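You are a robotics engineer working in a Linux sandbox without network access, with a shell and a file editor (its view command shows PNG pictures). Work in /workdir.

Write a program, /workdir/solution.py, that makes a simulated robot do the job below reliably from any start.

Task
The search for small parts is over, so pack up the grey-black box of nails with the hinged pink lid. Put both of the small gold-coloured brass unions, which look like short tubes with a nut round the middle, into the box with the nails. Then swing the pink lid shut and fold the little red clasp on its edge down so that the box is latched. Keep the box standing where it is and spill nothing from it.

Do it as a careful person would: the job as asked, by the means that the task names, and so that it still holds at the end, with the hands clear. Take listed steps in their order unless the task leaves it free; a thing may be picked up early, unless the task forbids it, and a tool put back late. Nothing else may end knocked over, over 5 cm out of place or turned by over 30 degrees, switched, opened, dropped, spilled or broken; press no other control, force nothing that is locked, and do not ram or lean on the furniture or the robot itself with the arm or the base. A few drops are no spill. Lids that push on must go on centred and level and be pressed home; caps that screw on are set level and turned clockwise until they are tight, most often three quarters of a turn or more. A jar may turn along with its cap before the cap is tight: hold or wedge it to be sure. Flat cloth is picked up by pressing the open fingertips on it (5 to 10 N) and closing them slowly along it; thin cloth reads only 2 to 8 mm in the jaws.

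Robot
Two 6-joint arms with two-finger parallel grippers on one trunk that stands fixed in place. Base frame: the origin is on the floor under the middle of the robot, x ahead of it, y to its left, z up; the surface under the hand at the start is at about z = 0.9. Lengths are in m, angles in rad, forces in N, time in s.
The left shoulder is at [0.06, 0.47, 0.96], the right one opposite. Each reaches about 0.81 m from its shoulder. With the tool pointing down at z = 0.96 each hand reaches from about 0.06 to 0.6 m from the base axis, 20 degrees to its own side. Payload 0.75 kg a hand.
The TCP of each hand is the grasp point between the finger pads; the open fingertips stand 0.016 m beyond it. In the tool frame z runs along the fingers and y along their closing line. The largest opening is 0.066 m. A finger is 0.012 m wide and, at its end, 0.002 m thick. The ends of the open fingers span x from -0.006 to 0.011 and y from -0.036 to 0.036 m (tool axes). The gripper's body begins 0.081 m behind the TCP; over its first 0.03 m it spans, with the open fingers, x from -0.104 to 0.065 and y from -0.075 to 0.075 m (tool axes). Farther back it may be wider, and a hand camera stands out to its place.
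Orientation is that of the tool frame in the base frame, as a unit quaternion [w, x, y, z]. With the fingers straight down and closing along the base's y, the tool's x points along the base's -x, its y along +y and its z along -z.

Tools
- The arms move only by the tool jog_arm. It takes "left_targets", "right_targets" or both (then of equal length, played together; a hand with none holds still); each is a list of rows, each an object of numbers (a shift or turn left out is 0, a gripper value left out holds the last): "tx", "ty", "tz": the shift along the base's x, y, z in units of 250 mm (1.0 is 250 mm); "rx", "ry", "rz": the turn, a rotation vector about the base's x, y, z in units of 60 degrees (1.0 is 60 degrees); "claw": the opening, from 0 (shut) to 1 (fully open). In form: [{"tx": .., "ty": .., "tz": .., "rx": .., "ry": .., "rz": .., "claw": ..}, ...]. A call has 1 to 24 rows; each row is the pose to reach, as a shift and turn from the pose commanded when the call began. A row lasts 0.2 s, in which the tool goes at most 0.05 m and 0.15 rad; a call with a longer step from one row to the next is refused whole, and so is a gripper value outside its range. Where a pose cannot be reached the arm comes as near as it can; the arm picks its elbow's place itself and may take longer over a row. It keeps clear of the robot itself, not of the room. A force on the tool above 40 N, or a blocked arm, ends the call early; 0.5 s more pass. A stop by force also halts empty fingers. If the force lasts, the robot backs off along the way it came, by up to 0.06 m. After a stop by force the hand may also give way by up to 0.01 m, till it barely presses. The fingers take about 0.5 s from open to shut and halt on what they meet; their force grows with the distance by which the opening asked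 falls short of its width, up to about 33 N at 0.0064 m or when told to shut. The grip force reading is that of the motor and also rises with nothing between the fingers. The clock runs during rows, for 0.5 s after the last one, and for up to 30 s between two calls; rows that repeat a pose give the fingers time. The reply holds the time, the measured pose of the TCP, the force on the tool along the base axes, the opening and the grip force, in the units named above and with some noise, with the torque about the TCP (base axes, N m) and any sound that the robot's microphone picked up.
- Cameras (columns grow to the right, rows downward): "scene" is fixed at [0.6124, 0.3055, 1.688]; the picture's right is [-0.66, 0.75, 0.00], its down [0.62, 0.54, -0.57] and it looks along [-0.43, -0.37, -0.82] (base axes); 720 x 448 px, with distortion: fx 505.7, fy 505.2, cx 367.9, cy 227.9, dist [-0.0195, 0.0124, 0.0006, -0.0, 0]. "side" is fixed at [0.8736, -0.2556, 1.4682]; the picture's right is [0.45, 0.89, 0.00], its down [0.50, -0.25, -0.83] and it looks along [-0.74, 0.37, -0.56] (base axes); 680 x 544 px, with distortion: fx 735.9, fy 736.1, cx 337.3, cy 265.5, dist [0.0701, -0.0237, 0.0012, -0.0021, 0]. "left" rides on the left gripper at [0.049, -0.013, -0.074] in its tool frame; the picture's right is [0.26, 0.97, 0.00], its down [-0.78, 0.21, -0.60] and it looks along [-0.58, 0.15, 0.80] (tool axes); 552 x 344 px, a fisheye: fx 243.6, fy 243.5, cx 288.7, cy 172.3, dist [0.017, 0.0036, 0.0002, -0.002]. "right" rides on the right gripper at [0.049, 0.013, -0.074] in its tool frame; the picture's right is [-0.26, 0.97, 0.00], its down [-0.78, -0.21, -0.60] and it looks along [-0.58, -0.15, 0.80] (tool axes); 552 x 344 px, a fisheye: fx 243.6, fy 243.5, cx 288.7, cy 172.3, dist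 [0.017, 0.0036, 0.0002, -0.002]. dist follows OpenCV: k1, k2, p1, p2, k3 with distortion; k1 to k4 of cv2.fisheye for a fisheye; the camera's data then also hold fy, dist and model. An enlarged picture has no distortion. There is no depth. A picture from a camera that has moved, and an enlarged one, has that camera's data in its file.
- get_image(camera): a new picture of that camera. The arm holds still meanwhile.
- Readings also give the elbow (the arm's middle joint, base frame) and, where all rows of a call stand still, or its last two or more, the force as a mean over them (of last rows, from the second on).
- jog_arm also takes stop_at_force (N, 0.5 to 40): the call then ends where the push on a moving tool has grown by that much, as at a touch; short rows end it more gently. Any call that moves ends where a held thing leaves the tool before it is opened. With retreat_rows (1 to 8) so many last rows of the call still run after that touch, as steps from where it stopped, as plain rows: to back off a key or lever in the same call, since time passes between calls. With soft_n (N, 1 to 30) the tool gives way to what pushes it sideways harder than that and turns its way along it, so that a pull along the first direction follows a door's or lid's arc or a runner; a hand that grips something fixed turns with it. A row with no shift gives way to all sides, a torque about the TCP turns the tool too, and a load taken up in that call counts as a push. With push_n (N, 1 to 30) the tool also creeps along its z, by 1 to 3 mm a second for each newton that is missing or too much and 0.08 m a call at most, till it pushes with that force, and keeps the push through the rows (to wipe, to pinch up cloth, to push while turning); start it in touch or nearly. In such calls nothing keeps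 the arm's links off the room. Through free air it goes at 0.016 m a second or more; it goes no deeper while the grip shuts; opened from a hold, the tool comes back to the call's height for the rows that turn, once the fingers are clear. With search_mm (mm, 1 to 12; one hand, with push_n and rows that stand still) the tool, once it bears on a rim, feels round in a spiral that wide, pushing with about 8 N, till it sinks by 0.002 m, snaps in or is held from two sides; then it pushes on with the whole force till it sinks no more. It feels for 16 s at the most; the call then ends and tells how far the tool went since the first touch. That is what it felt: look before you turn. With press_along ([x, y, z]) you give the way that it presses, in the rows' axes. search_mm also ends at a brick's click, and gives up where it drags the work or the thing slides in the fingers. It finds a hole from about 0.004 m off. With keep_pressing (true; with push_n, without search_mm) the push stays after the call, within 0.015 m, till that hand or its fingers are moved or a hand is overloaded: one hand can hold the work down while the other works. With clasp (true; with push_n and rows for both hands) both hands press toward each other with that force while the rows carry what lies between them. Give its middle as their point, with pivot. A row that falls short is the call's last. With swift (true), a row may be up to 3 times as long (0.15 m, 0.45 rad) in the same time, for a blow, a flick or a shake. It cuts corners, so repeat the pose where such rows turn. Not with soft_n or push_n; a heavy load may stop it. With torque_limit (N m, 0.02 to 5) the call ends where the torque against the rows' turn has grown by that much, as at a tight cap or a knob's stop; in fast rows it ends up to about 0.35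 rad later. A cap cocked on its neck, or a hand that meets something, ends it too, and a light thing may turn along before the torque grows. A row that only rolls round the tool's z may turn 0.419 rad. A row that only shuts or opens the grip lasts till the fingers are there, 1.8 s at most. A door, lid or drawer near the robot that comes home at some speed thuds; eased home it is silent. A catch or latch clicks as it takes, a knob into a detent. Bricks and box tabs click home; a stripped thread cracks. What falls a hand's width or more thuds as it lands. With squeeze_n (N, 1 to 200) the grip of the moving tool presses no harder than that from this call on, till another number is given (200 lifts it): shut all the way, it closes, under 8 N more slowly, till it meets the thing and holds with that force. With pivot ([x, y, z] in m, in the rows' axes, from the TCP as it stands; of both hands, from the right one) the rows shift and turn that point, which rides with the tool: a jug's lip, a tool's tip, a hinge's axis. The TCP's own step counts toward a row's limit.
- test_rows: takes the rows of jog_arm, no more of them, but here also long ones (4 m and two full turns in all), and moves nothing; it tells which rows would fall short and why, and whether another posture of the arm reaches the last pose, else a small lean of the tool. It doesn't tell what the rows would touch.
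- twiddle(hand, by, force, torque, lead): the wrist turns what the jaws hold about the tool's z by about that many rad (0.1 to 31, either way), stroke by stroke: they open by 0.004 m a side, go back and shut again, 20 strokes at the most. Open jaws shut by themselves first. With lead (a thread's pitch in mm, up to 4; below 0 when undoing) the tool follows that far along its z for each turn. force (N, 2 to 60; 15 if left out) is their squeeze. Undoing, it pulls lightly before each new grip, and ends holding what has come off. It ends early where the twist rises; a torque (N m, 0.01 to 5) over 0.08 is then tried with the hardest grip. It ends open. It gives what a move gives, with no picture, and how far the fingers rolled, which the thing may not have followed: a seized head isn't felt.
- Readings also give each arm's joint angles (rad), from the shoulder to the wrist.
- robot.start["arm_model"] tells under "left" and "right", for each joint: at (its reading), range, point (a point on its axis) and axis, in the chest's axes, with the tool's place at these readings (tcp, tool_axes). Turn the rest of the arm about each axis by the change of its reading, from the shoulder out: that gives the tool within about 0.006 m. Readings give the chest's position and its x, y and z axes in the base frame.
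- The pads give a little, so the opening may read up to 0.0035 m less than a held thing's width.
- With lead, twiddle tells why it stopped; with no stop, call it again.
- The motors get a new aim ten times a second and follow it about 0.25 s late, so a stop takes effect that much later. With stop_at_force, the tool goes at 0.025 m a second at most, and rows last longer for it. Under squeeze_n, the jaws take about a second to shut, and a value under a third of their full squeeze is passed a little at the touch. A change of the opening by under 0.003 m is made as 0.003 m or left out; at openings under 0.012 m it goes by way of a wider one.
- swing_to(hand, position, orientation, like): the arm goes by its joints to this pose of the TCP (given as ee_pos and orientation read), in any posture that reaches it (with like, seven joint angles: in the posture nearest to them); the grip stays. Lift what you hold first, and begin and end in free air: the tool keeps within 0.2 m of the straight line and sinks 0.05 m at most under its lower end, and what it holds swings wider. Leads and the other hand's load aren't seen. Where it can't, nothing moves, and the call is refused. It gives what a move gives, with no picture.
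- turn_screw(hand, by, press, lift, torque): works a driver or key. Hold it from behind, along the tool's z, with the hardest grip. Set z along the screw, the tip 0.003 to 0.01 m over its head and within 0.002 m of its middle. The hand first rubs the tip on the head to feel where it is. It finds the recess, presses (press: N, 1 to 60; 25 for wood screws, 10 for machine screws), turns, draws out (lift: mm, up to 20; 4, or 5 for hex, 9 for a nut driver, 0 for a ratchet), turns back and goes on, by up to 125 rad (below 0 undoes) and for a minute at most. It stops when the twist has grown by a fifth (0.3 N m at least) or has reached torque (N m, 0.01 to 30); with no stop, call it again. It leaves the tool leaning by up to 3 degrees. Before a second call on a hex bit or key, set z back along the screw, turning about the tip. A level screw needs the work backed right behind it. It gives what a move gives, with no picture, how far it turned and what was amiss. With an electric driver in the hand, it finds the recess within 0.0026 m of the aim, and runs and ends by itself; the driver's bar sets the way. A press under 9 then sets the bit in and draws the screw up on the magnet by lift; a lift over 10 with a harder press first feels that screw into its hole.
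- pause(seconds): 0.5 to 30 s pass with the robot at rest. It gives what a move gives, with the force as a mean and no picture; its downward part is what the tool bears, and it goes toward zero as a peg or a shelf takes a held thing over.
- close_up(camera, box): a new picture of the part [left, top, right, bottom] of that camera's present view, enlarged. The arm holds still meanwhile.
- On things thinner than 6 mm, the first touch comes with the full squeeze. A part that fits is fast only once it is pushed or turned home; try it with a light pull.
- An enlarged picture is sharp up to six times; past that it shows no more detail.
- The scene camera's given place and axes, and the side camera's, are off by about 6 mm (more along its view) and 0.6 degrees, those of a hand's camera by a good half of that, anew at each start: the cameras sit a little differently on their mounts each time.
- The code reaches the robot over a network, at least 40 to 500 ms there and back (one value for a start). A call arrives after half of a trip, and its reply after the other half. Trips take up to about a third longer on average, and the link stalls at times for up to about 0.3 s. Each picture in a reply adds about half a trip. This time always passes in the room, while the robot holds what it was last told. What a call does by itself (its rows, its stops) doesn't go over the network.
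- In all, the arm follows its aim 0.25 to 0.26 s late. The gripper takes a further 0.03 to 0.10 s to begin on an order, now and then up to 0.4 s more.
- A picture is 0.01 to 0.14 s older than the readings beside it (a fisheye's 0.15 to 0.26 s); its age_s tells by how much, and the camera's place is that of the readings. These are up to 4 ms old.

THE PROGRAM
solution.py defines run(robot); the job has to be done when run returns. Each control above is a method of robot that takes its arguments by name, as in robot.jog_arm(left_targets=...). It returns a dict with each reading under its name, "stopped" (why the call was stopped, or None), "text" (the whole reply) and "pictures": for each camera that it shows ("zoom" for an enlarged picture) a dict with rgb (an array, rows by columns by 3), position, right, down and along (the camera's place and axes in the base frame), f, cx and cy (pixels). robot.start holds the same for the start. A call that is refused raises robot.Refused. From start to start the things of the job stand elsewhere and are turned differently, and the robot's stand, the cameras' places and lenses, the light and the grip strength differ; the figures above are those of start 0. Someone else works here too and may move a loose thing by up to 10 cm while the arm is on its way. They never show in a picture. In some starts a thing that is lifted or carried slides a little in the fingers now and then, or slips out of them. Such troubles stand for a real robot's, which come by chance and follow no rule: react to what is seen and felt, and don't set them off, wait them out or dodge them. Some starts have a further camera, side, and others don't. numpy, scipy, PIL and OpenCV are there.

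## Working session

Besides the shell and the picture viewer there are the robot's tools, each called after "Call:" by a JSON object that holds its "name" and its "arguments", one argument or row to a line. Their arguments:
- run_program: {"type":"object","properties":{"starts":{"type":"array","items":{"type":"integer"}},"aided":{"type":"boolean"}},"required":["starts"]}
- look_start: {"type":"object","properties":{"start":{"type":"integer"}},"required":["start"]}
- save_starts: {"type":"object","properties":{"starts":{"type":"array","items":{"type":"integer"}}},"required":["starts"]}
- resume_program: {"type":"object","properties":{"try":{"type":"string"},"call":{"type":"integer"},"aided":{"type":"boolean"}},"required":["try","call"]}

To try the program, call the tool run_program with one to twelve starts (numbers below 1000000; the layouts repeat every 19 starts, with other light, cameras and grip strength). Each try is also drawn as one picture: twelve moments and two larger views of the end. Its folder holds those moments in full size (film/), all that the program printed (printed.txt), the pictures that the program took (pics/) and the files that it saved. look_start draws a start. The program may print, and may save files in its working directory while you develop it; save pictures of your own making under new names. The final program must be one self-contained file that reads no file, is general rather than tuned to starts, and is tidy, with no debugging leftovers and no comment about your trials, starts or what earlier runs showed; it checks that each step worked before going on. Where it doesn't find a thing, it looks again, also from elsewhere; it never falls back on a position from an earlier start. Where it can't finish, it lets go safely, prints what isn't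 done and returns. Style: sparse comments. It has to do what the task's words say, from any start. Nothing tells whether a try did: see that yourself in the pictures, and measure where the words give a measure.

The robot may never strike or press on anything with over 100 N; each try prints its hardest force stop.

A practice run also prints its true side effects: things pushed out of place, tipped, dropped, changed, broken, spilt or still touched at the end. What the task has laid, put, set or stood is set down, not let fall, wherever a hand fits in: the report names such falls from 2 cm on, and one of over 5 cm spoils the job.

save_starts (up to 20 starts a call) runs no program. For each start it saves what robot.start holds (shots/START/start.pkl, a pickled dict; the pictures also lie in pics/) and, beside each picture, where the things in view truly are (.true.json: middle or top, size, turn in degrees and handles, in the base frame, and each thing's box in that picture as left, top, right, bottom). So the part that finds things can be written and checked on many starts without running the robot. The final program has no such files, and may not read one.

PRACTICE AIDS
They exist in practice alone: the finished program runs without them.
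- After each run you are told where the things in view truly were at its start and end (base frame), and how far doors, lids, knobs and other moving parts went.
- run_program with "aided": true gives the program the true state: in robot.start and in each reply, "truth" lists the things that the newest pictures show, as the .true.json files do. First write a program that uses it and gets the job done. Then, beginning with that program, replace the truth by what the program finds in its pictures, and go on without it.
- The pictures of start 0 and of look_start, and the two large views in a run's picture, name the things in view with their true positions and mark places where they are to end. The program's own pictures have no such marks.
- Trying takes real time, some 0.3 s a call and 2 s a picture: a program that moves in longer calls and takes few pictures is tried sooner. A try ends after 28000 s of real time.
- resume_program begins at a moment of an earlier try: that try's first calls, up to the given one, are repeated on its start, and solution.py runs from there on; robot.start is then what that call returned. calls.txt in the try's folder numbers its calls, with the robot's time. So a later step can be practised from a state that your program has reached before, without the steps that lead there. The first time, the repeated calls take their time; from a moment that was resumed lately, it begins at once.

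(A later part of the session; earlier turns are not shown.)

Call:
{"name": "run_program", "arguments": {
  "starts": [1006,1007,1008,1009,1010,1011,1012,1013,1014,1015,1016,1017]
}}

```text
start 1006: the program ran to its end; ended at 241 s after 128 calls; force stops 0; side effects: none; picture: runs/057_start1006/film.png
truly, at the start (base frame, m): brass union middle [0.543, 0.136, 0.906], turned 24.0 degrees; nail box middle [0.408, -0.08, 0.917], turned -90.0 degrees; brass union middle [0.441, -0.314, 0.906], turned -34.0 degrees; nail box lid middle [0.504, -0.08, 0.935], turned to 166.0 degrees (shut 0.0, open 166.0); nail box clasp middle [0.557, -0.08, 0.953], turned to 60.0 degrees (shut 0.0, open 60.0); rusty nail middle [0.389, -0.016, 0.914], turned -65.0 degrees; rusty nail middle [0.393, -0.025, 0.917], turned -128.0 degrees; rusty nail middle [0.378, -0.018, 0.906], turned -88.0 degrees; rusty nail middle [0.388, -0.02, 0.909], turned -124.0 degrees; rusty nail middle [0.409, -0.017, 0.916], turned 45.0 degrees; rusty nail middle [0.389, -0.02, 0.906], turned 93.0 degrees; rusty nail middle [0.402, -0.021, 0.913], turned 120.0 degrees; rusty nail middle [0.399, -0.021, 0.91], turned 67.0 degrees; rusty nail middle [0.382, -0.143, 0.906], turned -87.0 degrees; rusty nail middle [0.398, -0.023, 0.906], turned -85.0 degrees; rusty nail middle [0.393, -0.146, 0.91], turned -120.0 degrees
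truly, at the end (base frame, m): nail box middle [0.409, -0.091, 0.917], turned -93.0 degrees; nail box lid middle [0.41, -0.091, 0.946], turned to -0.0 degrees (shut 0.0, open 166.0); nail box clasp middle [0.363, -0.088, 0.933], turned to -0.0 degrees (shut 0.0, open 60.0); vice jaw middle [0.284, -0.7, 0.97], slid to 0.0 (shut 0.0, open 0.08); vice screw bar middle [0.21, -0.7, 0.946], turned to 0.0 degrees (shut 0.0, open 200.0); counting scale tare button middle [0.634, -0.255, 0.919], slid to -0.0 (shut 0.0, open 0.002)
truly, parts that move: nail box lid turns from 0 (shut) to 166 (open) degrees: 166 at the start, -0 to 166 on the way, -0 at the end; nail box clasp turns from 0 (shut) to 60 (open) degrees: 60 at the start, -0 to 60 on the way, -0 at the end; vice jaw slides from 0 (shut) to 80 (open) mm: 0 at the start, 0 to 0 on the way, 0 at the end; vice screw bar turns from 0 (shut) to 200 (open) degrees: 0 at the start, 0 to 0 on the way, 0 at the end; counting scale tare button slides from 0 (shut) to 2 (open) mm: -0 at the start, -0 to -0 on the way, -0 at the end
Both unions are in the box, and the box is shut and latched.

start 1007: the program ran to its end; ended at 262 s after 133 calls; force stops 0; side effects: none; picture: runs/057_start1007/film.png
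truly, at the start (base frame, m): brass union middle [0.422, 0.201, 0.906], turned 118.0 degrees; nail box middle [0.359, -0.03, 0.917], turned -90.0 degrees; brass union middle [0.323, -0.183, 0.906], turned 96.0 degrees; nail box lid middle [0.454, -0.03, 0.935], turned to 166.0 degrees (shut 0.0, open 166.0); nail box clasp middle [0.507, -0.03, 0.953], turned to 60.0 degrees (shut 0.0, open 60.0); rusty nail middle [0.343, 0.025, 0.917], turned -128.0 degrees; rusty nail middle [0.339, 0.034, 0.914], turned -65.0 degrees; rusty nail middle [0.359, 0.033, 0.916], turned 45.0 degrees; rusty nail middle [0.338, 0.03, 0.909], turned -124.0 degrees; rusty nail middle [0.328, 0.032, 0.906], turned -88.0 degrees; rusty nail middle [0.352, 0.029, 0.913], turned 120.0 degrees; rusty nail middle [0.349, 0.029, 0.91], turned 67.0 degrees; rusty nail middle [0.339, 0.03, 0.906], turned 93.0 degrees; rusty nail middle [0.366, 0.027, 0.913], turned -77.0 degrees; rusty nail middle [0.348, 0.027, 0.906], turned -85.0 degrees; rusty nail middle [0.358, 0.029, 0.909], turned -106.0 degrees
truly, at the end (base frame, m): brass union middle [0.348, -0.068, 0.918], turned 159.0 degrees; nail box middle [0.363, -0.031, 0.917], turned -92.0 degrees; brass union middle [0.329, -0.067, 0.911], turned 88.0 degrees; nail box lid middle [0.364, -0.031, 0.946], turned to -0.0 degrees (shut 0.0, open 166.0); nail box clasp middle [0.317, -0.029, 0.933], turned to -0.0 degrees (shut 0.0, open 60.0); vice jaw middle [0.234, -0.65, 0.97], slid to 0.0 (shut 0.0, open 0.08); vice screw bar middle [0.16, -0.65, 0.946], turned to 0.0 degrees (shut 0.0, open 200.0); rusty nail middle [0.36, -0.096, 0.912], turned 113.0 degrees; rusty nail middle [0.345, -0.096, 0.909], turned -123.0 degrees; rusty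 nail middle [0.343, -0.094, 0.906], turned 89.0 degrees; rusty nail middle [0.377, -0.097, 0.912], turned 95.0 degrees; rusty nail middle [0.337, -0.093, 0.906], turned -93.0 degrees; rusty nail middle [0.366, -0.094, 0.913], turned -73.0 degrees; rusty nail middle [0.364, -0.094, 0.906], turned 92.0 degrees; rusty nail middle [0.386, -0.099, 0.913], turned -129.0 degrees; rusty nail middle [0.364, -0.092, 0.909], turned -107.0 degrees
truly, parts that move: nail box lid turns from 0 (shut) to 166 (open) degrees: 166 at the start, -0 to 166 on the way, -0 at the end; nail box clasp turns from 0 (shut) to 60 (open) degrees: 60 at the start, -0 to 60 on the way, -0 at the end; vice jaw slides from 0 (shut) to 80 (open) mm: 0 at the start, 0 to 0 on the way, 0 at the end; vice screw bar turns from 0 (shut) to 200 (open) degrees: 0 at the start, 0 to 0 on the way, 0 at the end
Both unions are in the box, and the box is shut and latched.

start 1008: the program ran to its end; ended at 229 s after 108 calls; force stops 0; side effects: none; picture: runs/057_start1008/film.png
truly, at the start (base frame, m): brass union middle [0.385, 0.223, 0.906], turned -132.0 degrees; nail box middle [0.359, -0.03, 0.917], turned -90.0 degrees; brass union middle [0.351, -0.216, 0.906], turned 177.0 degrees; nail box lid middle [0.454, -0.03, 0.935], turned to 166.0 degrees (shut 0.0, open 166.0); nail box clasp middle [0.507, -0.03, 0.953], turned to 60.0 degrees (shut 0.0, open 60.0); rusty nail middle [0.339, 0.034, 0.914], turned -65.0 degrees; rusty nail middle [0.343, 0.025, 0.917], turned -128.0 degrees; rusty nail middle [0.359, 0.033, 0.916], turned 45.0 degrees; rusty nail middle [0.328, 0.032, 0.906], turned -88.0 degrees; rusty nail middle [0.338, 0.03, 0.909], turned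 -124.0 degrees; rusty nail middle [0.352, 0.029, 0.913], turned 120.0 degrees; rusty nail middle [0.349, 0.029, 0.91], turned 67.0 degrees; rusty nail middle [0.339, 0.03, 0.906], turned 93.0 degrees; rusty nail middle [0.357, -0.095, 0.913], turned 116.0 degrees; rusty nail middle [0.348, 0.027, 0.906], turned -85.0 degrees; rusty nail middle [0.366, 0.027, 0.913], turned -77.0 degrees
truly, at the end (base frame, m): brass union middle [0.336, -0.066, 0.914], turned -176.0 degrees; nail box middle [0.363, -0.032, 0.917], turned -91.0 degrees; brass union middle [0.336, -0.104, 0.915], turned -166.0 degrees; nail box lid middle [0.364, -0.032, 0.946], turned to -0.0 degrees (shut 0.0, open 166.0); nail box clasp middle [0.317, -0.031, 0.933], turned to -0.0 degrees (shut 0.0, open 60.0); vice jaw middle [0.234, -0.65, 0.97], slid to 0.0 (shut 0.0, open 0.08); vice screw bar middle [0.16, -0.65, 0.946], turned to 0.0 degrees (shut 0.0, open 200.0); rusty nail middle [0.346, -0.099, 0.91], turned -119.0 degrees; rusty nail middle [0.36, -0.097, 0.912], turned 116.0 degrees; rusty nail middle [0.336, -0.097, 0.906], turned -89.0 degrees; rusty nail middle [0.345, -0.095, 0.906], turned 90.0 degrees; rusty nail middle [0.378, -0.097, 0.912], turned 95.0 degrees; rusty nail middle [0.367, -0.093, 0.912], turned -69.0 degrees; rusty nail middle [0.387, -0.099, 0.913], turned -127.0 degrees; rusty nail middle [0.364, -0.093, 0.909], turned -106.0 degrees; rusty nail middle [0.355, -0.092, 0.906], turned -86.0 degrees
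truly, parts that move: nail box lid turns from 0 (shut) to 166 (open) degrees: 166 at the start, -0 to 166 on the way, -0 at the end; nail box clasp turns from 0 (shut) to 60 (open) degrees: 60 at the start, -0 to 60 on the way, -0 at the end; vice jaw slides from 0 (shut) to 80 (open) mm: 0 at the start, 0 to 0 on the way, 0 at the end; vice screw bar turns from 0 (shut) to 200 (open) degrees: 0 at the start, 0 to 0 on the way, 0 at the end
Both unions are in the box, and the box is shut and latched.

start 1009: the program ran to its end; ended at 235 s after 117 calls; force stops 0; side effects: none; picture: runs/057_start1009/film.png
truly, at the start (base frame, m): brass union middle [0.33, 0.119, 0.906], turned -164.0 degrees; nail box middle [0.359, -0.03, 0.917], turned -90.0 degrees; brass union middle [0.463, -0.224, 0.906], turned -179.0 degrees; nail box lid middle [0.454, -0.03, 0.935], turned to 166.0 degrees (shut 0.0, open 166.0); nail box clasp middle [0.507, -0.03, 0.953], turned to 60.0 degrees (shut 0.0, open 60.0); rusty nail middle [0.339, 0.034, 0.914], turned -65.0 degrees; rusty nail middle [0.343, 0.025, 0.917], turned -128.0 degrees; rusty nail middle [0.359, 0.033, 0.916], turned 45.0 degrees; rusty nail middle [0.328, 0.032, 0.906], turned -88.0 degrees; rusty nail middle [0.338, 0.03, 0.909], turned -124.0 degrees; rusty nail middle [0.352, 0.03, 0.913], turned 120.0 degrees; rusty nail middle [0.349, 0.029, 0.91], turned 67.0 degrees; rusty nail middle [0.339, 0.03, 0.906], turned 93.0 degrees; rusty nail middle [0.332, -0.093, 0.906], turned -87.0 degrees; rusty nail middle [0.343, -0.096, 0.91], turned -120.0 degrees; rusty nail middle [0.348, 0.027, 0.906], turned -85.0 degrees
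truly, at the end (base frame, m): brass union middle [0.341, -0.067, 0.914], turned 179.0 degrees; nail box middle [0.364, -0.031, 0.917], turned -91.0 degrees; brass union middle [0.337, -0.101, 0.914], turned -165.0 degrees; nail box lid middle [0.365, -0.031, 0.946], turned to -0.0 degrees (shut 0.0, open 166.0); nail box clasp middle [0.318, -0.029, 0.933], turned to -0.0 degrees (shut 0.0, open 60.0); vice jaw middle [0.235, -0.65, 0.97], slid to 0.0 (shut 0.0, open 0.08); vice screw bar middle [0.16, -0.65, 0.946], turned to 0.0 degrees (shut 0.0, open 200.0); rusty nail middle [0.361, -0.096, 0.912], turned 116.0 degrees; rusty nail middle [0.349, -0.098, 0.91], turned -115.0 degrees; rusty nail middle [0.346, -0.094, 0.906], turned 90.0 degrees; rusty nail middle [0.34, -0.096, 0.906], turned -87.0 degrees; rusty nail middle [0.379, -0.096, 0.912], turned 95.0 degrees; rusty nail middle [0.368, -0.092, 0.913], turned -70.0 degrees; rusty nail middle [0.389, -0.098, 0.912], turned -125.0 degrees; rusty nail middle [0.365, -0.092, 0.91], turned -107.0 degrees; rusty nail middle [0.356, -0.091, 0.906], turned -86.0 degrees
truly, parts that move: nail box lid turns from 0 (shut) to 166 (open) degrees: 166 at the start, -0 to 166 on the way, -0 at the end; nail box clasp turns from 0 (shut) to 60 (open) degrees: 60 at the start, -0 to 60 on the way, -0 at the end; vice jaw slides from 0 (shut) to 80 (open) mm: 0 at the start, 0 to 0 on the way, 0 at the end; vice screw bar turns from 0 (shut) to 200 (open) degrees: 0 at the start, 0 to 0 on the way, 0 at the end; counting scale tare button slides from 0 (shut) to 2 (open) mm: -0 at the start, -0 to -0 on the way, -0 at the end
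Both unions are in the box, and the box is shut and latched.

start 1010: the program ran to its end; ended at 209 s after 106 calls; force stops 0; side effects: none; picture: runs/057_start1010/film.png
truly, at the start (base frame, m): brass union middle [0.476, 0.153, 0.906], turned 37.0 degrees; nail box middle [0.359, -0.03, 0.917], turned -90.0 degrees; brass union middle [0.324, -0.199, 0.906], turned -114.0 degrees; nail box lid middle [0.454, -0.03, 0.935], turned to 166.0 degrees (shut 0.0, open 166.0); nail box clasp middle [0.507, -0.03, 0.953], turned to 60.0 degrees (shut 0.0, open 60.0); rusty nail middle [0.339, 0.034, 0.914], turned -65.0 degrees; rusty nail middle [0.343, 0.025, 0.917], turned -128.0 degrees; rusty nail middle [0.359, 0.033, 0.916], turned 45.0 degrees; rusty nail middle [0.338, 0.03, 0.909], turned -124.0 degrees; rusty nail middle [0.328, 0.032, 0.906], turned -88.0 degrees; rusty nail middle [0.352, 0.03, 0.913], turned 120.0 degrees; rusty nail middle [0.349, 0.029, 0.91], turned 67.0 degrees; rusty nail middle [0.339, 0.03, 0.906], turned 93.0 degrees; rusty nail middle [0.366, 0.027, 0.913], turned -77.0 degrees; rusty nail middle [0.374, 0.029, 0.916], turned -141.0 degrees; rusty nail middle [0.358, 0.029, 0.909], turned -106.0 degrees
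truly, at the end (base frame, m): brass union middle [0.336, -0.065, 0.913], turned -22.0 degrees; nail box middle [0.362, -0.03, 0.917], turned -91.0 degrees; brass union middle [0.335, -0.101, 0.914], turned -161.0 degrees; nail box lid middle [0.363, -0.03, 0.946], turned to -0.0 degrees (shut 0.0, open 166.0); nail box clasp middle [0.316, -0.029, 0.933], turned to -0.0 degrees (shut 0.0, open 60.0); vice jaw middle [0.235, -0.65, 0.97], slid to 0.0 (shut 0.0, open 0.08); vice screw bar middle [0.16, -0.65, 0.946], turned to 0.0 degrees (shut 0.0, open 200.0); rusty nail middle [0.359, -0.096, 0.912], turned 116.0 degrees; rusty nail middle [0.349, -0.097, 0.91], turned -112.0 degrees; rusty nail middle [0.344, -0.093, 0.906], turned 90.0 degrees; rusty nail middle [0.377, -0.095, 0.912], turned 96.0 degrees; rusty nail middle [0.336, -0.094, 0.906], turned -84.0 degrees; rusty nail middle [0.366, -0.092, 0.912], turned -69.0 degrees; rusty nail middle [0.364, -0.092, 0.906], turned 94.0 degrees; rusty nail middle [0.386, -0.097, 0.912], turned -127.0 degrees; rusty nail middle [0.364, -0.091, 0.909], turned -106.0 degrees
truly, parts that move: nail box lid turns from 0 (shut) to 166 (open) degrees: 166 at the start, -0 to 166 on the way, -0 at the end; nail box clasp turns from 0 (shut) to 60 (open) degrees: 60 at the start, -0 to 60 on the way, -0 at the end; vice jaw slides from 0 (shut) to 80 (open) mm: 0 at the start, 0 to 0 on the way, 0 at the end; vice screw bar turns from 0 (shut) to 200 (open) degrees: 0 at the start, 0 to 0 on the way, 0 at the end
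Both unions are in the box, and the box is shut and latched.

start 1011: the program ran to its end; ended at 224 s after 121 calls; force stops 0; side effects: none; picture: runs/057_start1011/film.png
truly, at the start (base frame, m): brass union middle [0.434, 0.201, 0.906], turned -63.0 degrees; nail box middle [0.408, -0.08, 0.917], turned -90.0 degrees; brass union middle [0.403, -0.255, 0.906], turned -116.0 degrees; nail box lid middle [0.504, -0.08, 0.935], turned to 166.0 degrees (shut 0.0, open 166.0); nail box clasp middle [0.557, -0.08, 0.953], turned to 60.0 degrees (shut 0.0, open 60.0); rusty nail middle [0.389, -0.016, 0.914], turned -65.0 degrees; rusty nail middle [0.393, -0.025, 0.917], turned -128.0 degrees; rusty nail middle [0.378, -0.018, 0.906], turned -88.0 degrees; rusty nail middle [0.387, -0.129, 0.91], turned -128.0 degrees; rusty nail middle [0.382, -0.143, 0.906], turned -87.0 degrees; rusty nail middle [0.388, -0.02, 0.909], turned -124.0 degrees; rusty nail middle [0.393, -0.146, 0.91], turned -120.0 degrees; rusty nail middle [0.379, -0.084, 0.906], turned 89.0 degrees; rusty nail middle [0.391, -0.144, 0.906], turned 91.0 degrees; rusty nail middle [0.409, -0.017, 0.916], turned 45.0 degrees; rusty nail middle [0.392, -0.083, 0.913], turned 101.0 degrees
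truly, at the end (base frame, m): brass union middle [0.393, -0.116, 0.914], turned -6.0 degrees; nail box middle [0.416, -0.081, 0.917], turned -91.0 degrees; brass union middle [0.388, -0.151, 0.915], turned -177.0 degrees; nail box lid middle [0.417, -0.081, 0.946], turned to -0.0 degrees (shut 0.0, open 166.0); nail box clasp middle [0.369, -0.08, 0.933], turned to -0.0 degrees (shut 0.0, open 60.0); vice jaw middle [0.284, -0.7, 0.97], slid to 0.0 (shut 0.0, open 0.08); rusty nail middle [0.398, -0.147, 0.909], turned -120.0 degrees; rusty nail middle [0.412, -0.147, 0.912], turned 116.0 degrees; rusty nail middle [0.397, -0.144, 0.906], turned 90.0 degrees; vice screw bar middle [0.21, -0.7, 0.946], turned to 0.0 degrees (shut 0.0, open 200.0); rusty nail middle [0.43, -0.147, 0.912], turned 95.0 degrees; rusty nail middle [0.42, -0.143, 0.913], turned -70.0 degrees; rusty nail middle [0.407, -0.141, 0.906], turned -86.0 degrees; rusty nail middle [0.411, -0.137, 0.909], turned 67.0 degrees; rusty nail middle [0.417, -0.142, 0.91], turned -107.0 degrees; rusty nail middle [0.403, -0.136, 0.906], turned -84.0 degrees
truly, parts that move: nail box lid turns from 0 (shut) to 166 (open) degrees: 166 at the start, -0 to 166 on the way, -0 at the end; nail box clasp turns from 0 (shut) to 60 (open) degrees: 60 at the start, -0 to 60 on the way, -0 at the end; vice jaw slides from 0 (shut) to 80 (open) mm: 0 at the start, 0 to 0 on the way, 0 at the end; vice screw bar turns from 0 (shut) to 200 (open) degrees: 0 at the start, 0 to 0 on the way, 0 at the end
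Both unions are in the box, and the box is shut and latched.

start 1012: the program ran to its end; ended at 262 s after 114 calls; force stops 0; side effects: none; picture: runs/057_start1012/film.png
truly, at the start (base frame, m): brass union middle [0.276, 0.144, 0.906], turned -33.0 degrees; nail box middle [0.359, -0.03, 0.917], turned -90.0 degrees; brass union middle [0.411, -0.196, 0.906], turned -94.0 degrees; nail box lid middle [0.454, -0.03, 0.935], turned to 166.0 degrees (shut 0.0, open 166.0); nail box clasp middle [0.507, -0.03, 0.953], turned to 60.0 degrees (shut 0.0, open 60.0); rusty nail middle [0.339, 0.034, 0.914], turned -65.0 degrees; rusty nail middle [0.332, -0.093, 0.906], turned -87.0 degrees; rusty nail middle [0.343, 0.025, 0.917], turned -128.0 degrees; rusty nail middle [0.343, -0.096, 0.91], turned -120.0 degrees; rusty nail middle [0.337, -0.079, 0.91], turned -128.0 degrees; rusty nail middle [0.341, -0.094, 0.906], turned 91.0 degrees; rusty nail middle [0.357, -0.095, 0.913], turned 116.0 degrees; rusty nail middle [0.328, 0.032, 0.906], turned -88.0 degrees; rusty nail middle [0.359, 0.033, 0.916], turned 45.0 degrees; rusty nail middle [0.338, 0.03, 0.909], turned -124.0 degrees; rusty nail middle [0.355, -0.086, 0.909], turned 67.0 degrees
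truly, at the end (base frame, m): brass union middle [0.336, -0.068, 0.912], turned -21.0 degrees; nail box middle [0.363, -0.032, 0.917], turned -91.0 degrees; brass union middle [0.345, -0.102, 0.917], turned -173.0 degrees; nail box lid middle [0.364, -0.032, 0.946], turned to -0.0 degrees (shut 0.0, open 166.0); nail box clasp middle [0.316, -0.03, 0.933], turned to -0.0 degrees (shut 0.0, open 60.0); vice jaw middle [0.234, -0.65, 0.97], slid to 0.0 (shut 0.0, open 0.08); vice screw bar middle [0.16, -0.65, 0.946], turned to 0.0 degrees (shut 0.0, open 200.0); rusty nail middle [0.36, -0.097, 0.912], turned 113.0 degrees; rusty nail middle [0.335, -0.096, 0.906], turned -89.0 degrees; rusty nail middle [0.377, -0.097, 0.912], turned 95.0 degrees; rusty nail middle [0.366, -0.093, 0.912], turned -68.0 degrees; rusty nail middle [0.387, -0.099, 0.912], turned -127.0 degrees; rusty nail middle [0.363, -0.092, 0.909], turned -107.0 degrees; rusty nail middle [0.358, -0.087, 0.909], turned 70.0 degrees; rusty nail middle [0.385, -0.093, 0.91], turned -118.0 degrees; rusty nail middle [0.343, -0.083, 0.91], turned -135.0 degrees
truly, parts that move: nail box lid turns from 0 (shut) to 166 (open) degrees: 166 at the start, -0 to 166 on the way, -0 at the end; nail box clasp turns from 0 (shut) to 60 (open) degrees: 60 at the start, -0 to 60 on the way, -0 at the end; vice jaw slides from 0 (shut) to 80 (open) mm: 0 at the start, 0 to 0 on the way, 0 at the end; vice screw bar turns from 0 (shut) to 200 (open) degrees: 0 at the start, 0 to 0 on the way, 0 at the end
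Both unions are in the box, and the box is shut and latched.

start 1013: the program ran to its end; ended at 210 s after 115 calls; force stops 0; side effects: none; picture: runs/057_start1013/film.png
truly, at the start (base frame, m): brass union middle [0.292, 0.22, 0.906], turned 113.0 degrees; nail box middle [0.359, -0.03, 0.917], turned -90.0 degrees; brass union middle [0.318, -0.181, 0.906], turned 15.0 degrees; nail box lid middle [0.454, -0.03, 0.935], turned to 166.0 degrees (shut 0.0, open 166.0); nail box clasp middle [0.507, -0.03, 0.953], turned to 60.0 degrees (shut 0.0, open 60.0); rusty nail middle [0.339, 0.034, 0.914], turned -65.0 degrees; rusty nail middle [0.343, 0.025, 0.917], turned -128.0 degrees; rusty nail middle [0.359, 0.033, 0.916], turned 45.0 degrees; rusty nail middle [0.328, 0.032, 0.906], turned -88.0 degrees; rusty nail middle [0.338, 0.03, 0.909], turned -124.0 degrees; rusty nail middle [0.352, 0.03, 0.913], turned 120.0 degrees; rusty nail middle [0.349, 0.029, 0.91], turned 67.0 degrees; rusty nail middle [0.339, 0.03, 0.906], turned 93.0 degrees; rusty nail middle [0.366, 0.027, 0.913], turned -77.0 degrees; rusty nail middle [0.348, 0.027, 0.906], turned -85.0 degrees; rusty nail middle [0.358, 0.029, 0.909], turned -106.0 degrees
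truly, at the end (base frame, m): nail box middle [0.363, -0.03, 0.917], turned -91.0 degrees; nail box lid middle [0.364, -0.03, 0.946], turned to -0.0 degrees (shut 0.0, open 166.0); nail box clasp middle [0.317, -0.029, 0.933], turned to -0.0 degrees (shut 0.0, open 60.0); vice jaw middle [0.235, -0.65, 0.97], slid to 0.0 (shut 0.0, open 0.08); vice screw bar middle [0.16, -0.65, 0.946], turned to 0.0 degrees (shut 0.0, open 200.0); counting scale tare button middle [0.584, -0.205, 0.919], slid to -0.0 (shut 0.0, open 0.002); steel parts dish middle [0.65, -0.37, 0.921], turned -90.0 degrees; rusty nail middle [0.335, -0.03, 0.906], turned 88.0 degrees; rusty nail middle [0.345, 0.031, 0.906], turned 92.0 degrees; rusty nail middle [0.348, -0.026, 0.908], turned 75.0 degrees; rusty nail middle [0.355, 0.029, 0.91], turned 66.0 degrees; rusty nail middle [0.347, -0.023, 0.912], turned 105.0 degrees; rusty nail middle [0.344, -0.028, 0.906], turned -85.0 degrees
truly, parts that move: nail box lid turns from 0 (shut) to 166 (open) degrees: 166 at the start, -0 to 166 on the way, -0 at the end; nail box clasp turns from 0 (shut) to 60 (open) degrees: 60 at the start, -0 to 60 on the way, -0 at the end; vice jaw slides from 0 (shut) to 80 (open) mm: 0 at the start, 0 to 0 on the way, 0 at the end; vice screw bar turns from 0 (shut) to 200 (open) degrees: 0 at the start, 0 to 0 on the way, 0 at the end; counting scale tare button slides from 0 (shut) to 2 (open) mm: -0 at the start, -0 to -0 on the way, -0 at the end
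Both unions are in the box, and the box is shut and latched.

start 1014: the program ran to its end; ended at 233 s after 112 calls; force stops 0; side effects: none; picture: runs/057_start1014/film.png
truly, at the start (base frame, m): brass union middle [0.459, 0.125, 0.906], turned 20.0 degrees; nail box middle [0.359, -0.03, 0.917], turned -90.0 degrees; brass union middle [0.496, -0.213, 0.906], turned 62.0 degrees; nail box lid middle [0.454, -0.03, 0.935], turned to 166.0 degrees (shut 0.0, open 166.0); nail box clasp middle [0.507, -0.03, 0.953], turned to 60.0 degrees (shut 0.0, open 60.0); rusty nail middle [0.339, 0.034, 0.914], turned -65.0 degrees; rusty nail middle [0.343, 0.025, 0.917], turned -128.0 degrees; rusty nail middle [0.359, 0.033, 0.916], turned 45.0 degrees; rusty nail middle [0.338, 0.03, 0.909], turned -124.0 degrees; rusty nail middle [0.328, 0.032, 0.906], turned -88.0 degrees; rusty nail middle [0.352, 0.029, 0.913], turned 120.0 degrees; rusty nail middle [0.349, 0.029, 0.91], turned 67.0 degrees; rusty nail middle [0.339, 0.03, 0.906], turned 93.0 degrees; rusty nail middle [0.366, 0.027, 0.913], turned -77.0 degrees; rusty nail middle [0.348, 0.027, 0.906], turned -85.0 degrees; rusty nail middle [0.358, 0.029, 0.909], turned -106.0 degrees
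truly, at the end (base frame, m): brass union middle [0.34, -0.067, 0.913], turned -8.0 degrees; nail box middle [0.367, -0.031, 0.917], turned -92.0 degrees; brass union middle [0.347, -0.102, 0.917], turned 7.0 degrees; nail box lid middle [0.368, -0.031, 0.946], turned to -0.0 degrees (shut 0.0, open 166.0); nail box clasp middle [0.321, -0.03, 0.933], turned to -0.0 degrees (shut 0.0, open 60.0); vice jaw middle [0.234, -0.65, 0.97], slid to 0.0 (shut 0.0, open 0.08); vice screw bar middle [0.16, -0.65, 0.946], turned to 0.0 degrees (shut 0.0, open 200.0); rusty nail middle [0.364, -0.097, 0.912], turned 113.0 degrees; rusty nail middle [0.349, -0.096, 0.909], turned -122.0 degrees; rusty nail middle [0.339, -0.096, 0.906], turned -89.0 degrees; rusty nail middle [0.348, -0.094, 0.906], turned 89.0 degrees; rusty nail middle [0.381, -0.097, 0.912], turned 94.0 degrees; rusty nail middle [0.37, -0.093, 0.912], turned -70.0 degrees; rusty nail middle [0.368, -0.094, 0.906], turned 92.0 degrees; rusty nail middle [0.391, -0.099, 0.912], turned -127.0 degrees; rusty nail middle [0.367, -0.092, 0.909], turned -108.0 degrees
truly, parts that move: nail box lid turns from 0 (shut) to 166 (open) degrees: 166 at the start, -0 to 166 on the way, -0 at the end; nail box clasp turns from 0 (shut) to 60 (open) degrees: 60 at the start, -0 to 60 on the way, -0 at the end; vice jaw slides from 0 (shut) to 80 (open) mm: 0 at the start, 0 to 0 on the way, 0 at the end; vice screw bar turns from 0 (shut) to 200 (open) degrees: 0 at the start, 0 to 0 on the way, 0 at the end; counting scale tare button slides from 0 (shut) to 2 (open) mm: -0 at the start, -0 to -0 on the way, -0 at the end
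Both unions are in the box, and the box is shut and latched.

start 1015: the program ran to its end; ended at 279 s after 114 calls; force stops 0; side effects: none; picture: runs/057_start1015/film.png
truly, at the start (base frame, m): brass union middle [0.295, 0.067, 0.906], turned 93.0 degrees; nail box middle [0.358, -0.08, 0.917], turned -90.0 degrees; brass union middle [0.367, -0.244, 0.906], turned 104.0 degrees; nail box lid middle [0.454, -0.08, 0.935], turned to 166.0 degrees (shut 0.0, open 166.0); nail box clasp middle [0.507, -0.08, 0.953], turned to 60.0 degrees (shut 0.0, open 60.0); rusty nail middle [0.343, -0.146, 0.91], turned -120.0 degrees; rusty nail middle [0.357, -0.145, 0.913], turned 116.0 degrees; rusty nail middle [0.332, -0.143, 0.906], turned -87.0 degrees; rusty nail middle [0.337, -0.129, 0.91], turned -128.0 degrees; rusty nail middle [0.341, -0.144, 0.906], turned 91.0 degrees; rusty nail middle [0.364, -0.142, 0.913], turned -69.0 degrees; rusty nail middle [0.355, -0.136, 0.909], turned 67.0 degrees; rusty nail middle [0.361, -0.141, 0.91], turned -104.0 degrees; rusty nail middle [0.347, -0.136, 0.906], turned -82.0 degrees; rusty nail middle [0.375, -0.145, 0.912], turned 96.0 degrees; rusty nail middle [0.351, -0.14, 0.906], turned -84.0 degrees
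truly, at the end (base frame, m): brass union middle [0.343, -0.119, 0.914], turned 147.0 degrees; nail box middle [0.363, -0.081, 0.917], turned -92.0 degrees; brass union middle [0.343, -0.155, 0.917], turned 3.0 degrees; nail box lid middle [0.364, -0.081, 0.946], turned to -0.0 degrees (shut 0.0, open 166.0); nail box clasp middle [0.317, -0.08, 0.933], turned to -0.0 degrees (shut 0.0, open 60.0); vice jaw middle [0.234, -0.7, 0.97], slid to 0.0 (shut 0.0, open 0.08); rusty nail middle [0.362, -0.15, 0.912], turned 112.0 degrees; rusty nail middle [0.346, -0.145, 0.909], turned -121.0 degrees; rusty nail middle [0.367, -0.143, 0.912], turned -69.0 degrees; rusty nail middle [0.358, -0.137, 0.909], turned 69.0 degrees; rusty nail middle [0.363, -0.142, 0.909], turned -107.0 degrees; rusty nail middle [0.387, -0.149, 0.912], turned -127.0 degrees; rusty nail middle [0.386, -0.143, 0.91], turned -118.0 degrees; rusty nail middle [0.383, -0.134, 0.912], turned 69.0 degrees; rusty nail middle [0.374, -0.137, 0.906], turned -91.0 degrees; vice screw bar middle [0.16, -0.7, 0.946], turned to 0.0 degrees (shut 0.0, open 200.0)
truly, parts that move: nail box lid turns from 0 (shut) to 166 (open) degrees: 166 at the start, -0 to 166 on the way, -0 at the end; nail box clasp turns from 0 (shut) to 60 (open) degrees: 60 at the start, -0 to 60 on the way, -0 at the end; vice jaw slides from 0 (shut) to 80 (open) mm: 0 at the start, 0 to 0 on the way, 0 at the end; vice screw bar turns from 0 (shut) to 200 (open) degrees: 0 at the start, 0 to 0 on the way, 0 at the end
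Both unions are in the box, and the box is shut and latched.

start 1016: the program ran to its end; ended at 229 s after 111 calls; force stops 0; side effects: none; picture: runs/057_start1016/film.png
truly, at the start (base frame, m): brass union middle [0.335, 0.156, 0.906], turned 113.0 degrees; nail box middle [0.359, -0.03, 0.917], turned -90.0 degrees; brass union middle [0.381, -0.324, 0.906], turned 123.0 degrees; nail box lid middle [0.454, -0.03, 0.935], turned to 166.0 degrees (shut 0.0, open 166.0); nail box clasp middle [0.507, -0.03, 0.953], turned to 60.0 degrees (shut 0.0, open 60.0); rusty nail middle [0.343, 0.025, 0.917], turned -128.0 degrees; rusty nail middle [0.339, 0.034, 0.914], turned -65.0 degrees; rusty nail middle [0.359, 0.033, 0.916], turned 45.0 degrees; rusty nail middle [0.338, 0.03, 0.909], turned -124.0 degrees; rusty nail middle [0.328, 0.032, 0.906], turned -88.0 degrees; rusty nail middle [0.352, 0.03, 0.913], turned 120.0 degrees; rusty nail middle [0.349, 0.029, 0.91], turned 67.0 degrees; rusty nail middle [0.339, 0.03, 0.906], turned 93.0 degrees; rusty nail middle [0.366, 0.027, 0.913], turned -77.0 degrees; rusty nail middle [0.348, 0.027, 0.906], turned -85.0 degrees; rusty nail middle [0.358, 0.029, 0.909], turned -106.0 degrees
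truly, at the end (base frame, m): brass union middle [0.339, -0.068, 0.913], turned 177.0 degrees; nail box middle [0.362, -0.031, 0.917], turned -91.0 degrees; brass union middle [0.336, -0.101, 0.917], turned 171.0 degrees; nail box lid middle [0.363, -0.032, 0.946], turned to -0.0 degrees (shut 0.0, open 166.0); nail box clasp middle [0.315, -0.03, 0.933], turned to -0.0 degrees (shut 0.0, open 60.0); vice jaw middle [0.235, -0.65, 0.97], slid to 0.0 (shut 0.0, open 0.08); vice screw bar middle [0.16, -0.65, 0.946], turned to 0.0 degrees (shut 0.0, open 200.0); rusty nail middle [0.359, -0.097, 0.912], turned 113.0 degrees; rusty nail middle [0.335, -0.098, 0.906], turned -91.0 degrees; rusty nail middle [0.345, -0.096, 0.909], turned -122.0 degrees; rusty nail middle [0.343, -0.095, 0.906], turned 90.0 degrees; rusty nail middle [0.377, -0.097, 0.912], turned 95.0 degrees; rusty nail middle [0.366, -0.093, 0.912], turned -70.0 degrees; rusty nail middle [0.364, -0.094, 0.906], turned 93.0 degrees; rusty nail middle [0.386, -0.099, 0.912], turned -127.0 degrees; rusty nail middle [0.363, -0.092, 0.909], turned -106.0 degrees
truly, parts that move: nail box lid turns from 0 (shut) to 166 (open) degrees: 166 at the start, -0 to 166 on the way, -0 at the end; nail box clasp turns from 0 (shut) to 60 (open) degrees: 60 at the start, -0 to 60 on the way, -0 at the end; vice jaw slides from 0 (shut) to 80 (open) mm: 0 at the start, 0 to 0 on the way, 0 at the end; vice screw bar turns from 0 (shut) to 200 (open) degrees: 0 at the start, 0 to 0 on the way, 0 at the end; counting scale tare button slides from 0 (shut) to 2 (open) mm: -0 at the start, -0 to -0 on the way, -0 at the end
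Both unions are in the box, and the box is shut and latched.

start 1017: the program ran to its end; ended at 220 s after 112 calls; force stops 0; side effects: none; picture: runs/057_start1017/film.png
truly, at the start (base frame, m): brass union middle [0.556, 0.176, 0.906], turned 77.0 degrees; nail box middle [0.409, -0.08, 0.917], turned -90.0 degrees; brass union middle [0.463, -0.251, 0.906], turned 51.0 degrees; nail box lid middle [0.504, -0.08, 0.935], turned to 166.0 degrees (shut 0.0, open 166.0); nail box clasp middle [0.557, -0.08, 0.953], turned to 60.0 degrees (shut 0.0, open 60.0); rusty nail middle [0.389, -0.016, 0.914], turned -65.0 degrees; rusty nail middle [0.393, -0.025, 0.917], turned -128.0 degrees; rusty nail middle [0.378, -0.018, 0.906], turned -88.0 degrees; rusty nail middle [0.388, -0.02, 0.909], turned -124.0 degrees; rusty nail middle [0.409, -0.017, 0.916], turned 45.0 degrees; rusty nail middle [0.389, -0.02, 0.906], turned 93.0 degrees; rusty nail middle [0.402, -0.02, 0.913], turned 120.0 degrees; rusty nail middle [0.399, -0.021, 0.91], turned 67.0 degrees; rusty nail middle [0.398, -0.023, 0.906], turned -85.0 degrees; rusty nail middle [0.408, -0.021, 0.909], turned -106.0 degrees; rusty nail middle [0.416, -0.023, 0.913], turned -77.0 degrees
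truly, at the end (base frame, m): brass union middle [0.392, -0.116, 0.914], turned 159.0 degrees; nail box middle [0.413, -0.081, 0.917], turned -91.0 degrees; brass union middle [0.386, -0.152, 0.915], turned 9.0 degrees; nail box lid middle [0.414, -0.081, 0.946], turned to -0.0 degrees (shut 0.0, open 166.0); nail box clasp middle [0.366, -0.08, 0.933], turned to -0.0 degrees (shut 0.0, open 60.0); vice jaw middle [0.285, -0.7, 0.97], slid to 0.0 (shut 0.0, open 0.08); rusty nail middle [0.398, -0.147, 0.91], turned -116.0 degrees; rusty nail middle [0.41, -0.147, 0.912], turned 117.0 degrees; rusty nail middle [0.395, -0.144, 0.906], turned 90.0 degrees; rusty nail middle [0.385, -0.143, 0.906], turned -88.0 degrees; vice screw bar middle [0.21, -0.7, 0.946], turned to 0.0 degrees (shut 0.0, open 200.0); rusty nail middle [0.428, -0.147, 0.912], turned 96.0 degrees; rusty nail middle [0.418, -0.143, 0.912], turned -72.0 degrees; rusty nail middle [0.415, -0.143, 0.906], turned 93.0 degrees; rusty nail middle [0.405, -0.141, 0.906], turned -86.0 degrees; rusty nail middle [0.409, -0.137, 0.909], turned 69.0 degrees
truly, parts that move: nail box lid turns from 0 (shut) to 166 (open) degrees: 166 at the start, -0 to 166 on the way, -0 at the end; nail box clasp turns from 0 (shut) to 60 (open) degrees: 60 at the start, -0 to 60 on the way, -0 at the end; vice jaw slides from 0 (shut) to 80 (open) mm: 0 at the start, 0 to 0 on the way, 0 at the end; vice screw bar turns from 0 (shut) to 200 (open) degrees: 0 at the start, 0 to 0 on the way, 0 at the end
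Both unions are in the box, and the box is shut and latched.
```

```bash
cd /workdir && for s in 1006 1007; do echo == $s; cut -c1-110 runs/057_start$s/calls.txt | awk '{printf "%s | ", $0; if (NR%3==0) print ""}' | sed 's/  */ /g' | head -50; done; ls runs/057_start1006/pics | grep png | tr '\n' ' '; echo; ls runs/057_start1007/pics | grep png | tr '\n' ' '; echo; ls runs/057_start1013/pics | grep png | tr '\n' ' '; cat mont.py
```

```text
== 1006
1 3.9 s jog_arm | 2 4.1 s get_image | 3 4.2 s get_image | 
4 9.5 s jog_arm | 5 10.4 s jog_arm | 6 10.5 s get_image | 
7 15.1 s jog_arm | 8 16.1 s jog_arm | 9 16.1 s get_image | 
10 20.7 s jog_arm | 11 24.9 s jog_arm | 12 25.8 s jog_arm | 
13 25.9 s get_image | 14 29.9 s jog_arm | 15 30.8 s jog_arm | 
16 30.9 s get_image | 17 35.0 s jog_arm | 18 35.1 s get_image | 
19 35.3 s get_image | 20 39.2 s jog_arm | 21 40.2 s jog_arm | 
22 40.2 s get_image | 23 44.5 s jog_arm | 24 46.3 s jog_arm | 
25 47.3 s jog_arm | 26 47.3 s get_image | 27 49.5 s jog_arm | 
28 51.1 s jog_arm | 29 52.3 s jog_arm | 30 52.5 s get_image | 
31 54.5 s jog_arm | 32 55.5 s jog_arm | 33 57.3 s jog_arm | 
34 58.3 s jog_arm | 35 59.3 s jog_arm | 36 60.3 s jog_arm | 
37 61.2 s jog_arm | 38 62.6 s jog_arm | 39 65.0 s jog_arm | 
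40 66.0 s jog_arm | 41 73.2 s jog_arm | 42 73.3 s get_image | 
43 74.8 s jog_arm | 44 76.2 s jog_arm | 45 77.6 s jog_arm | 
46 78.8 s jog_arm | 47 80.6 s jog_arm | 48 82.1 s jog_arm | 
49 86.0 s jog_arm | 50 87.0 s jog_arm | 51 87.0 s get_image | 
52 90.7 s jog_arm | 53 91.6 s jog_arm | 54 91.7 s get_image | 
55 96.8 s jog_arm | 56 96.9 s get_image | 57 97.0 s get_image | 
58 99.9 s jog_arm | 59 100.9 s jog_arm | 60 100.9 s get_image | 
61 104.6 s jog_arm | 62 106.4 s jog_arm | 63 106.5 s get_image | 
64 108.6 s jog_arm | 65 109.5 s jog_arm | 66 111.3 s jog_arm | 
67 112.3 s jog_arm | 68 113.3 s jog_arm | 69 114.6 s jog_arm | 
70 116.8 s jog_arm | 71 120.9 s jog_arm | 72 120.9 s get_image | 
73 122.8 s jog_arm | 74 124.3 s jog_arm | 75 125.7 s jog_arm | 
76 126.9 s jog_arm | 77 128.4 s jog_arm | 78 130.2 s jog_arm | 
79 133.7 s jog_arm | 80 134.6 s jog_arm | 81 134.7 s get_image | 
82 138.6 s jog_arm | 83 144.4 s jog_arm | 84 145.4 s jog_arm | 
85 145.4 s get_image | 86 149.2 s jog_arm | 87 150.8 s jog_arm | 
88 152.4 s jog_arm | 89 153.4 s jog_arm | 90 155.1 s jog_arm | 
91 160.1 s jog_arm | 92 163.6 s jog_arm | 93 166.8 s jog_arm | 
94 168.5 s jog_arm | 95 174.8 s jog_arm | 96 177.3 s jog_arm | 
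97 178.3 s jog_arm | 98 178.4 s get_image | 99 181.2 s jog_arm | 
100 182.2 s jog_arm | 101 182.3 s get_image | 102 186.8 s jog_arm | 
103 186.9 s get_image | 104 187.0 s get_image | 105 192.5 s jog_arm | 
106 193.4 s jog_arm | 107 193.5 s get_image | 108 198.3 s jog_arm | 
109 202.4 s jog_arm | 110 203.3 s jog_arm | 111 203.4 s get_image | 
112 207.2 s jog_arm | 113 208.4 s jog_arm | 114 209.8 s jog_arm | 
115 212.7 s jog_arm | 116 214.1 s jog_arm | 117 215.1 s jog_arm | 
118 221.0 s jog_arm | 119 222.0 s jog_arm | 120 223.2 s jog_arm | 
121 224.8 s jog_arm | 122 228.4 s jog_arm | 123 229.8 s jog_arm | 
124 231.8 s jog_arm | 125 235.8 s jog_arm | 126 236.8 s jog_arm | 
127 236.8 s get_image | 128 240.8 s jog_arm | == 1007
1 4.0 s jog_arm | 2 4.3 s get_image | 3 4.6 s get_image | 
4 9.5 s jog_arm | 5 10.6 s jog_arm | 6 10.8 s get_image | 
7 15.2 s jog_arm | 8 16.3 s jog_arm | 9 16.5 s get_image | 
10 21.1 s jog_arm | 11 24.9 s jog_arm | 12 26.0 s jog_arm | 
13 26.2 s get_image | 14 30.6 s jog_arm | 15 31.7 s jog_arm | 
16 31.9 s get_image | 17 36.2 s jog_arm | 18 36.4 s get_image | 
19 36.8 s get_image | 20 40.2 s jog_arm | 21 41.3 s jog_arm | 
22 41.5 s get_image | 23 44.8 s jog_arm | 24 46.5 s jog_arm | 
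25 46.7 s get_image | 26 48.9 s jog_arm | 27 50.0 s jog_arm | 
28 52.0 s jog_arm | 29 53.1 s jog_arm | 30 54.2 s jog_arm | 
31 55.7 s jog_arm | 32 57.2 s jog_arm | 33 59.3 s jog_arm | 
34 64.4 s jog_arm | 35 65.5 s jog_arm | 36 65.7 s get_image | 
37 70.3 s jog_arm | 38 70.5 s get_image | 39 70.8 s get_image | 
40 74.5 s jog_arm | 41 75.5 s jog_arm | 42 75.7 s get_image | 
43 79.5 s jog_arm | 44 81.4 s jog_arm | 45 81.6 s get_image | 
46 83.9 s jog_arm | 47 85.0 s jog_arm | 48 86.1 s jog_arm | 
49 87.2 s jog_arm | 50 89.1 s jog_arm | 51 90.2 s jog_arm | 
52 91.7 s jog_arm | 53 94.0 s jog_arm | 54 97.1 s jog_arm | 
55 98.2 s jog_arm | 56 98.4 s get_image | 57 100.5 s jog_arm | 
58 102.4 s jog_arm | 59 104.1 s jog_arm | 60 105.4 s jog_arm | 
61 107.0 s jog_arm | 62 108.9 s jog_arm | 63 112.6 s jog_arm | 
64 113.7 s jog_arm | 65 113.9 s get_image | 66 118.6 s jog_arm | 
67 118.8 s get_image | 68 119.1 s get_image | 69 122.4 s jog_arm | 
70 123.5 s jog_arm | 71 123.7 s get_image | 72 126.5 s jog_arm | 
73 128.2 s jog_arm | 74 128.4 s get_image | 75 130.8 s jog_arm | 
76 132.7 s jog_arm | 77 133.8 s jog_arm | 78 135.3 s jog_arm | 
79 137.6 s jog_arm | 80 146.6 s jog_arm | 81 147.9 s jog_arm | 
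82 149.2 s jog_arm | 83 149.4 s get_image | 84 151.3 s jog_arm | 
85 153.2 s jog_arm | 86 154.9 s jog_arm | 87 156.2 s jog_arm | 
88 157.7 s jog_arm | 89 159.7 s jog_arm | 90 163.0 s jog_arm | 
91 164.1 s jog_arm | 92 164.5 s get_image | 93 167.1 s jog_arm | 
94 168.2 s jog_arm | 95 168.4 s get_image | 96 173.0 s jog_arm | 
97 174.9 s jog_arm | 98 176.6 s jog_arm | 99 177.8 s jog_arm | 
100 179.8 s jog_arm | 101 185.0 s jog_arm | 102 188.6 s jog_arm | 
103 191.9 s jog_arm | 104 193.8 s jog_arm | 105 200.0 s jog_arm | 
106 203.3 s jog_arm | 107 204.4 s jog_arm | 108 204.6 s get_image | 
109 209.4 s jog_arm | 110 214.1 s jog_arm | 111 215.2 s jog_arm | 
112 215.3 s get_image | 113 219.9 s jog_arm | 114 221.4 s jog_arm | 
115 222.9 s jog_arm | 116 226.0 s jog_arm | 117 227.7 s jog_arm | 
118 228.8 s jog_arm | 119 234.9 s jog_arm | 120 236.0 s jog_arm | 
121 237.3 s jog_arm | 122 238.4 s jog_arm | 123 239.7 s jog_arm | 
124 240.8 s jog_arm | 125 242.2 s jog_arm | 126 243.4 s jog_arm | 
127 247.3 s jog_arm | 128 248.9 s jog_arm | 129 251.0 s jog_arm | 
130 256.4 s jog_arm | 131 257.5 s jog_arm | 132 257.7 s get_image | 
133 262.2 s jog_arm | 000_left.png 000_right.png 000_scene.png 000_side.png 002_scene.png 003_side.png 007_left.png 011_left.png 017_right.png 020_right.png 023_scene.png 024_side.png 028_left.png 033_left.png 038_left.png 053_left.png 064_left.png 068_left.png 071_scene.png 072_side.png 075_right.png 079_right.png 090_right.png 100_right.png 105_left.png 121_left.png 124_left.png 127_scene.png 128_side.png 131_left.png 136_right.png 155_right.png 
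000_left.png 000_right.png 000_scene.png 000_side.png 002_scene.png 003_side.png 007_left.png 011_left.png 016_right.png 021_right.png 023_scene.png 024_side.png 027_right.png 032_right.png 046_right.png 049_scene.png 050_side.png 054_right.png 058_right.png 071_right.png 083_right.png 086_scene.png 087_side.png 090_left.png 094_left.png 105_left.png 116_left.png 119_left.png 135_left.png 140_right.png 163_right.png 
000_left.png 000_right.png 000_scene.png 000_side.png 002_scene.png 003_side.png 007_left.png 011_left.png 016_right.png 020_right.png 023_scene.png 024_side.png 027_right.png 031_right.png 041_right.png 052_right.png 055_scene.png 056_side.png 059_left.png 064_left.png 077_left.png 088_left.png 092_left.png 111_left.png 116_right.png 137_right.png 140_right.png import sys,cv2,numpy as np
def mont(files,out,cols,w):
    ims=[]
    for f in files:
        im=cv2.imread(f) if isinstance(f,str) else f
        if im is None: continue
        h=int(im.shape[0]*w/im.shape[1]); im=cv2.resize(im,(w,h),interpolation=cv2.INTER_AREA if w<im.shape[1] else cv2.INTER_CUBIC)
        if isinstance(f,str): cv2.putText(im,f[-28:],(3,14),0,0.45,(0,255,255),1)
        ims.append(im)
    H=max(i.shape[0] for i in ims)
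    ims=[np.pad(i,((0,H-i.shape[0]),(0,0),(0,0))) for i in ims]
    while len(ims)%cols: ims.append(np.zeros_like(ims[0]))
    cv2.imwrite(out,np.vstack([np.hstack(ims[i:i+cols]) for i in range(0,len(ims),cols)]))
if __name__=='__main__':
    mont(sys.argv[4:],sys.argv[1],int(sys.argv[2]),int(sys.argv[3]))
```

```bash
cd /workdir && A=runs/057_start1006/pics; B=runs/057_start1007/pics; C=runs/057_start1013/pics; python3 mont.py v/a.png 4 400 $A/100_right.png $A/105_left.png $A/121_left.png $A/124_left.png $A/131_left.png $A/155_right.png $C/088_left.png $C/092_left.png $B/046_right.png $B/071_right.png $B/083_right.png $B/105_left.png $B/116_left.png $B/119_left.png $C/137_right.png $C/140_right.png && echo ok
```

```text
ok
```

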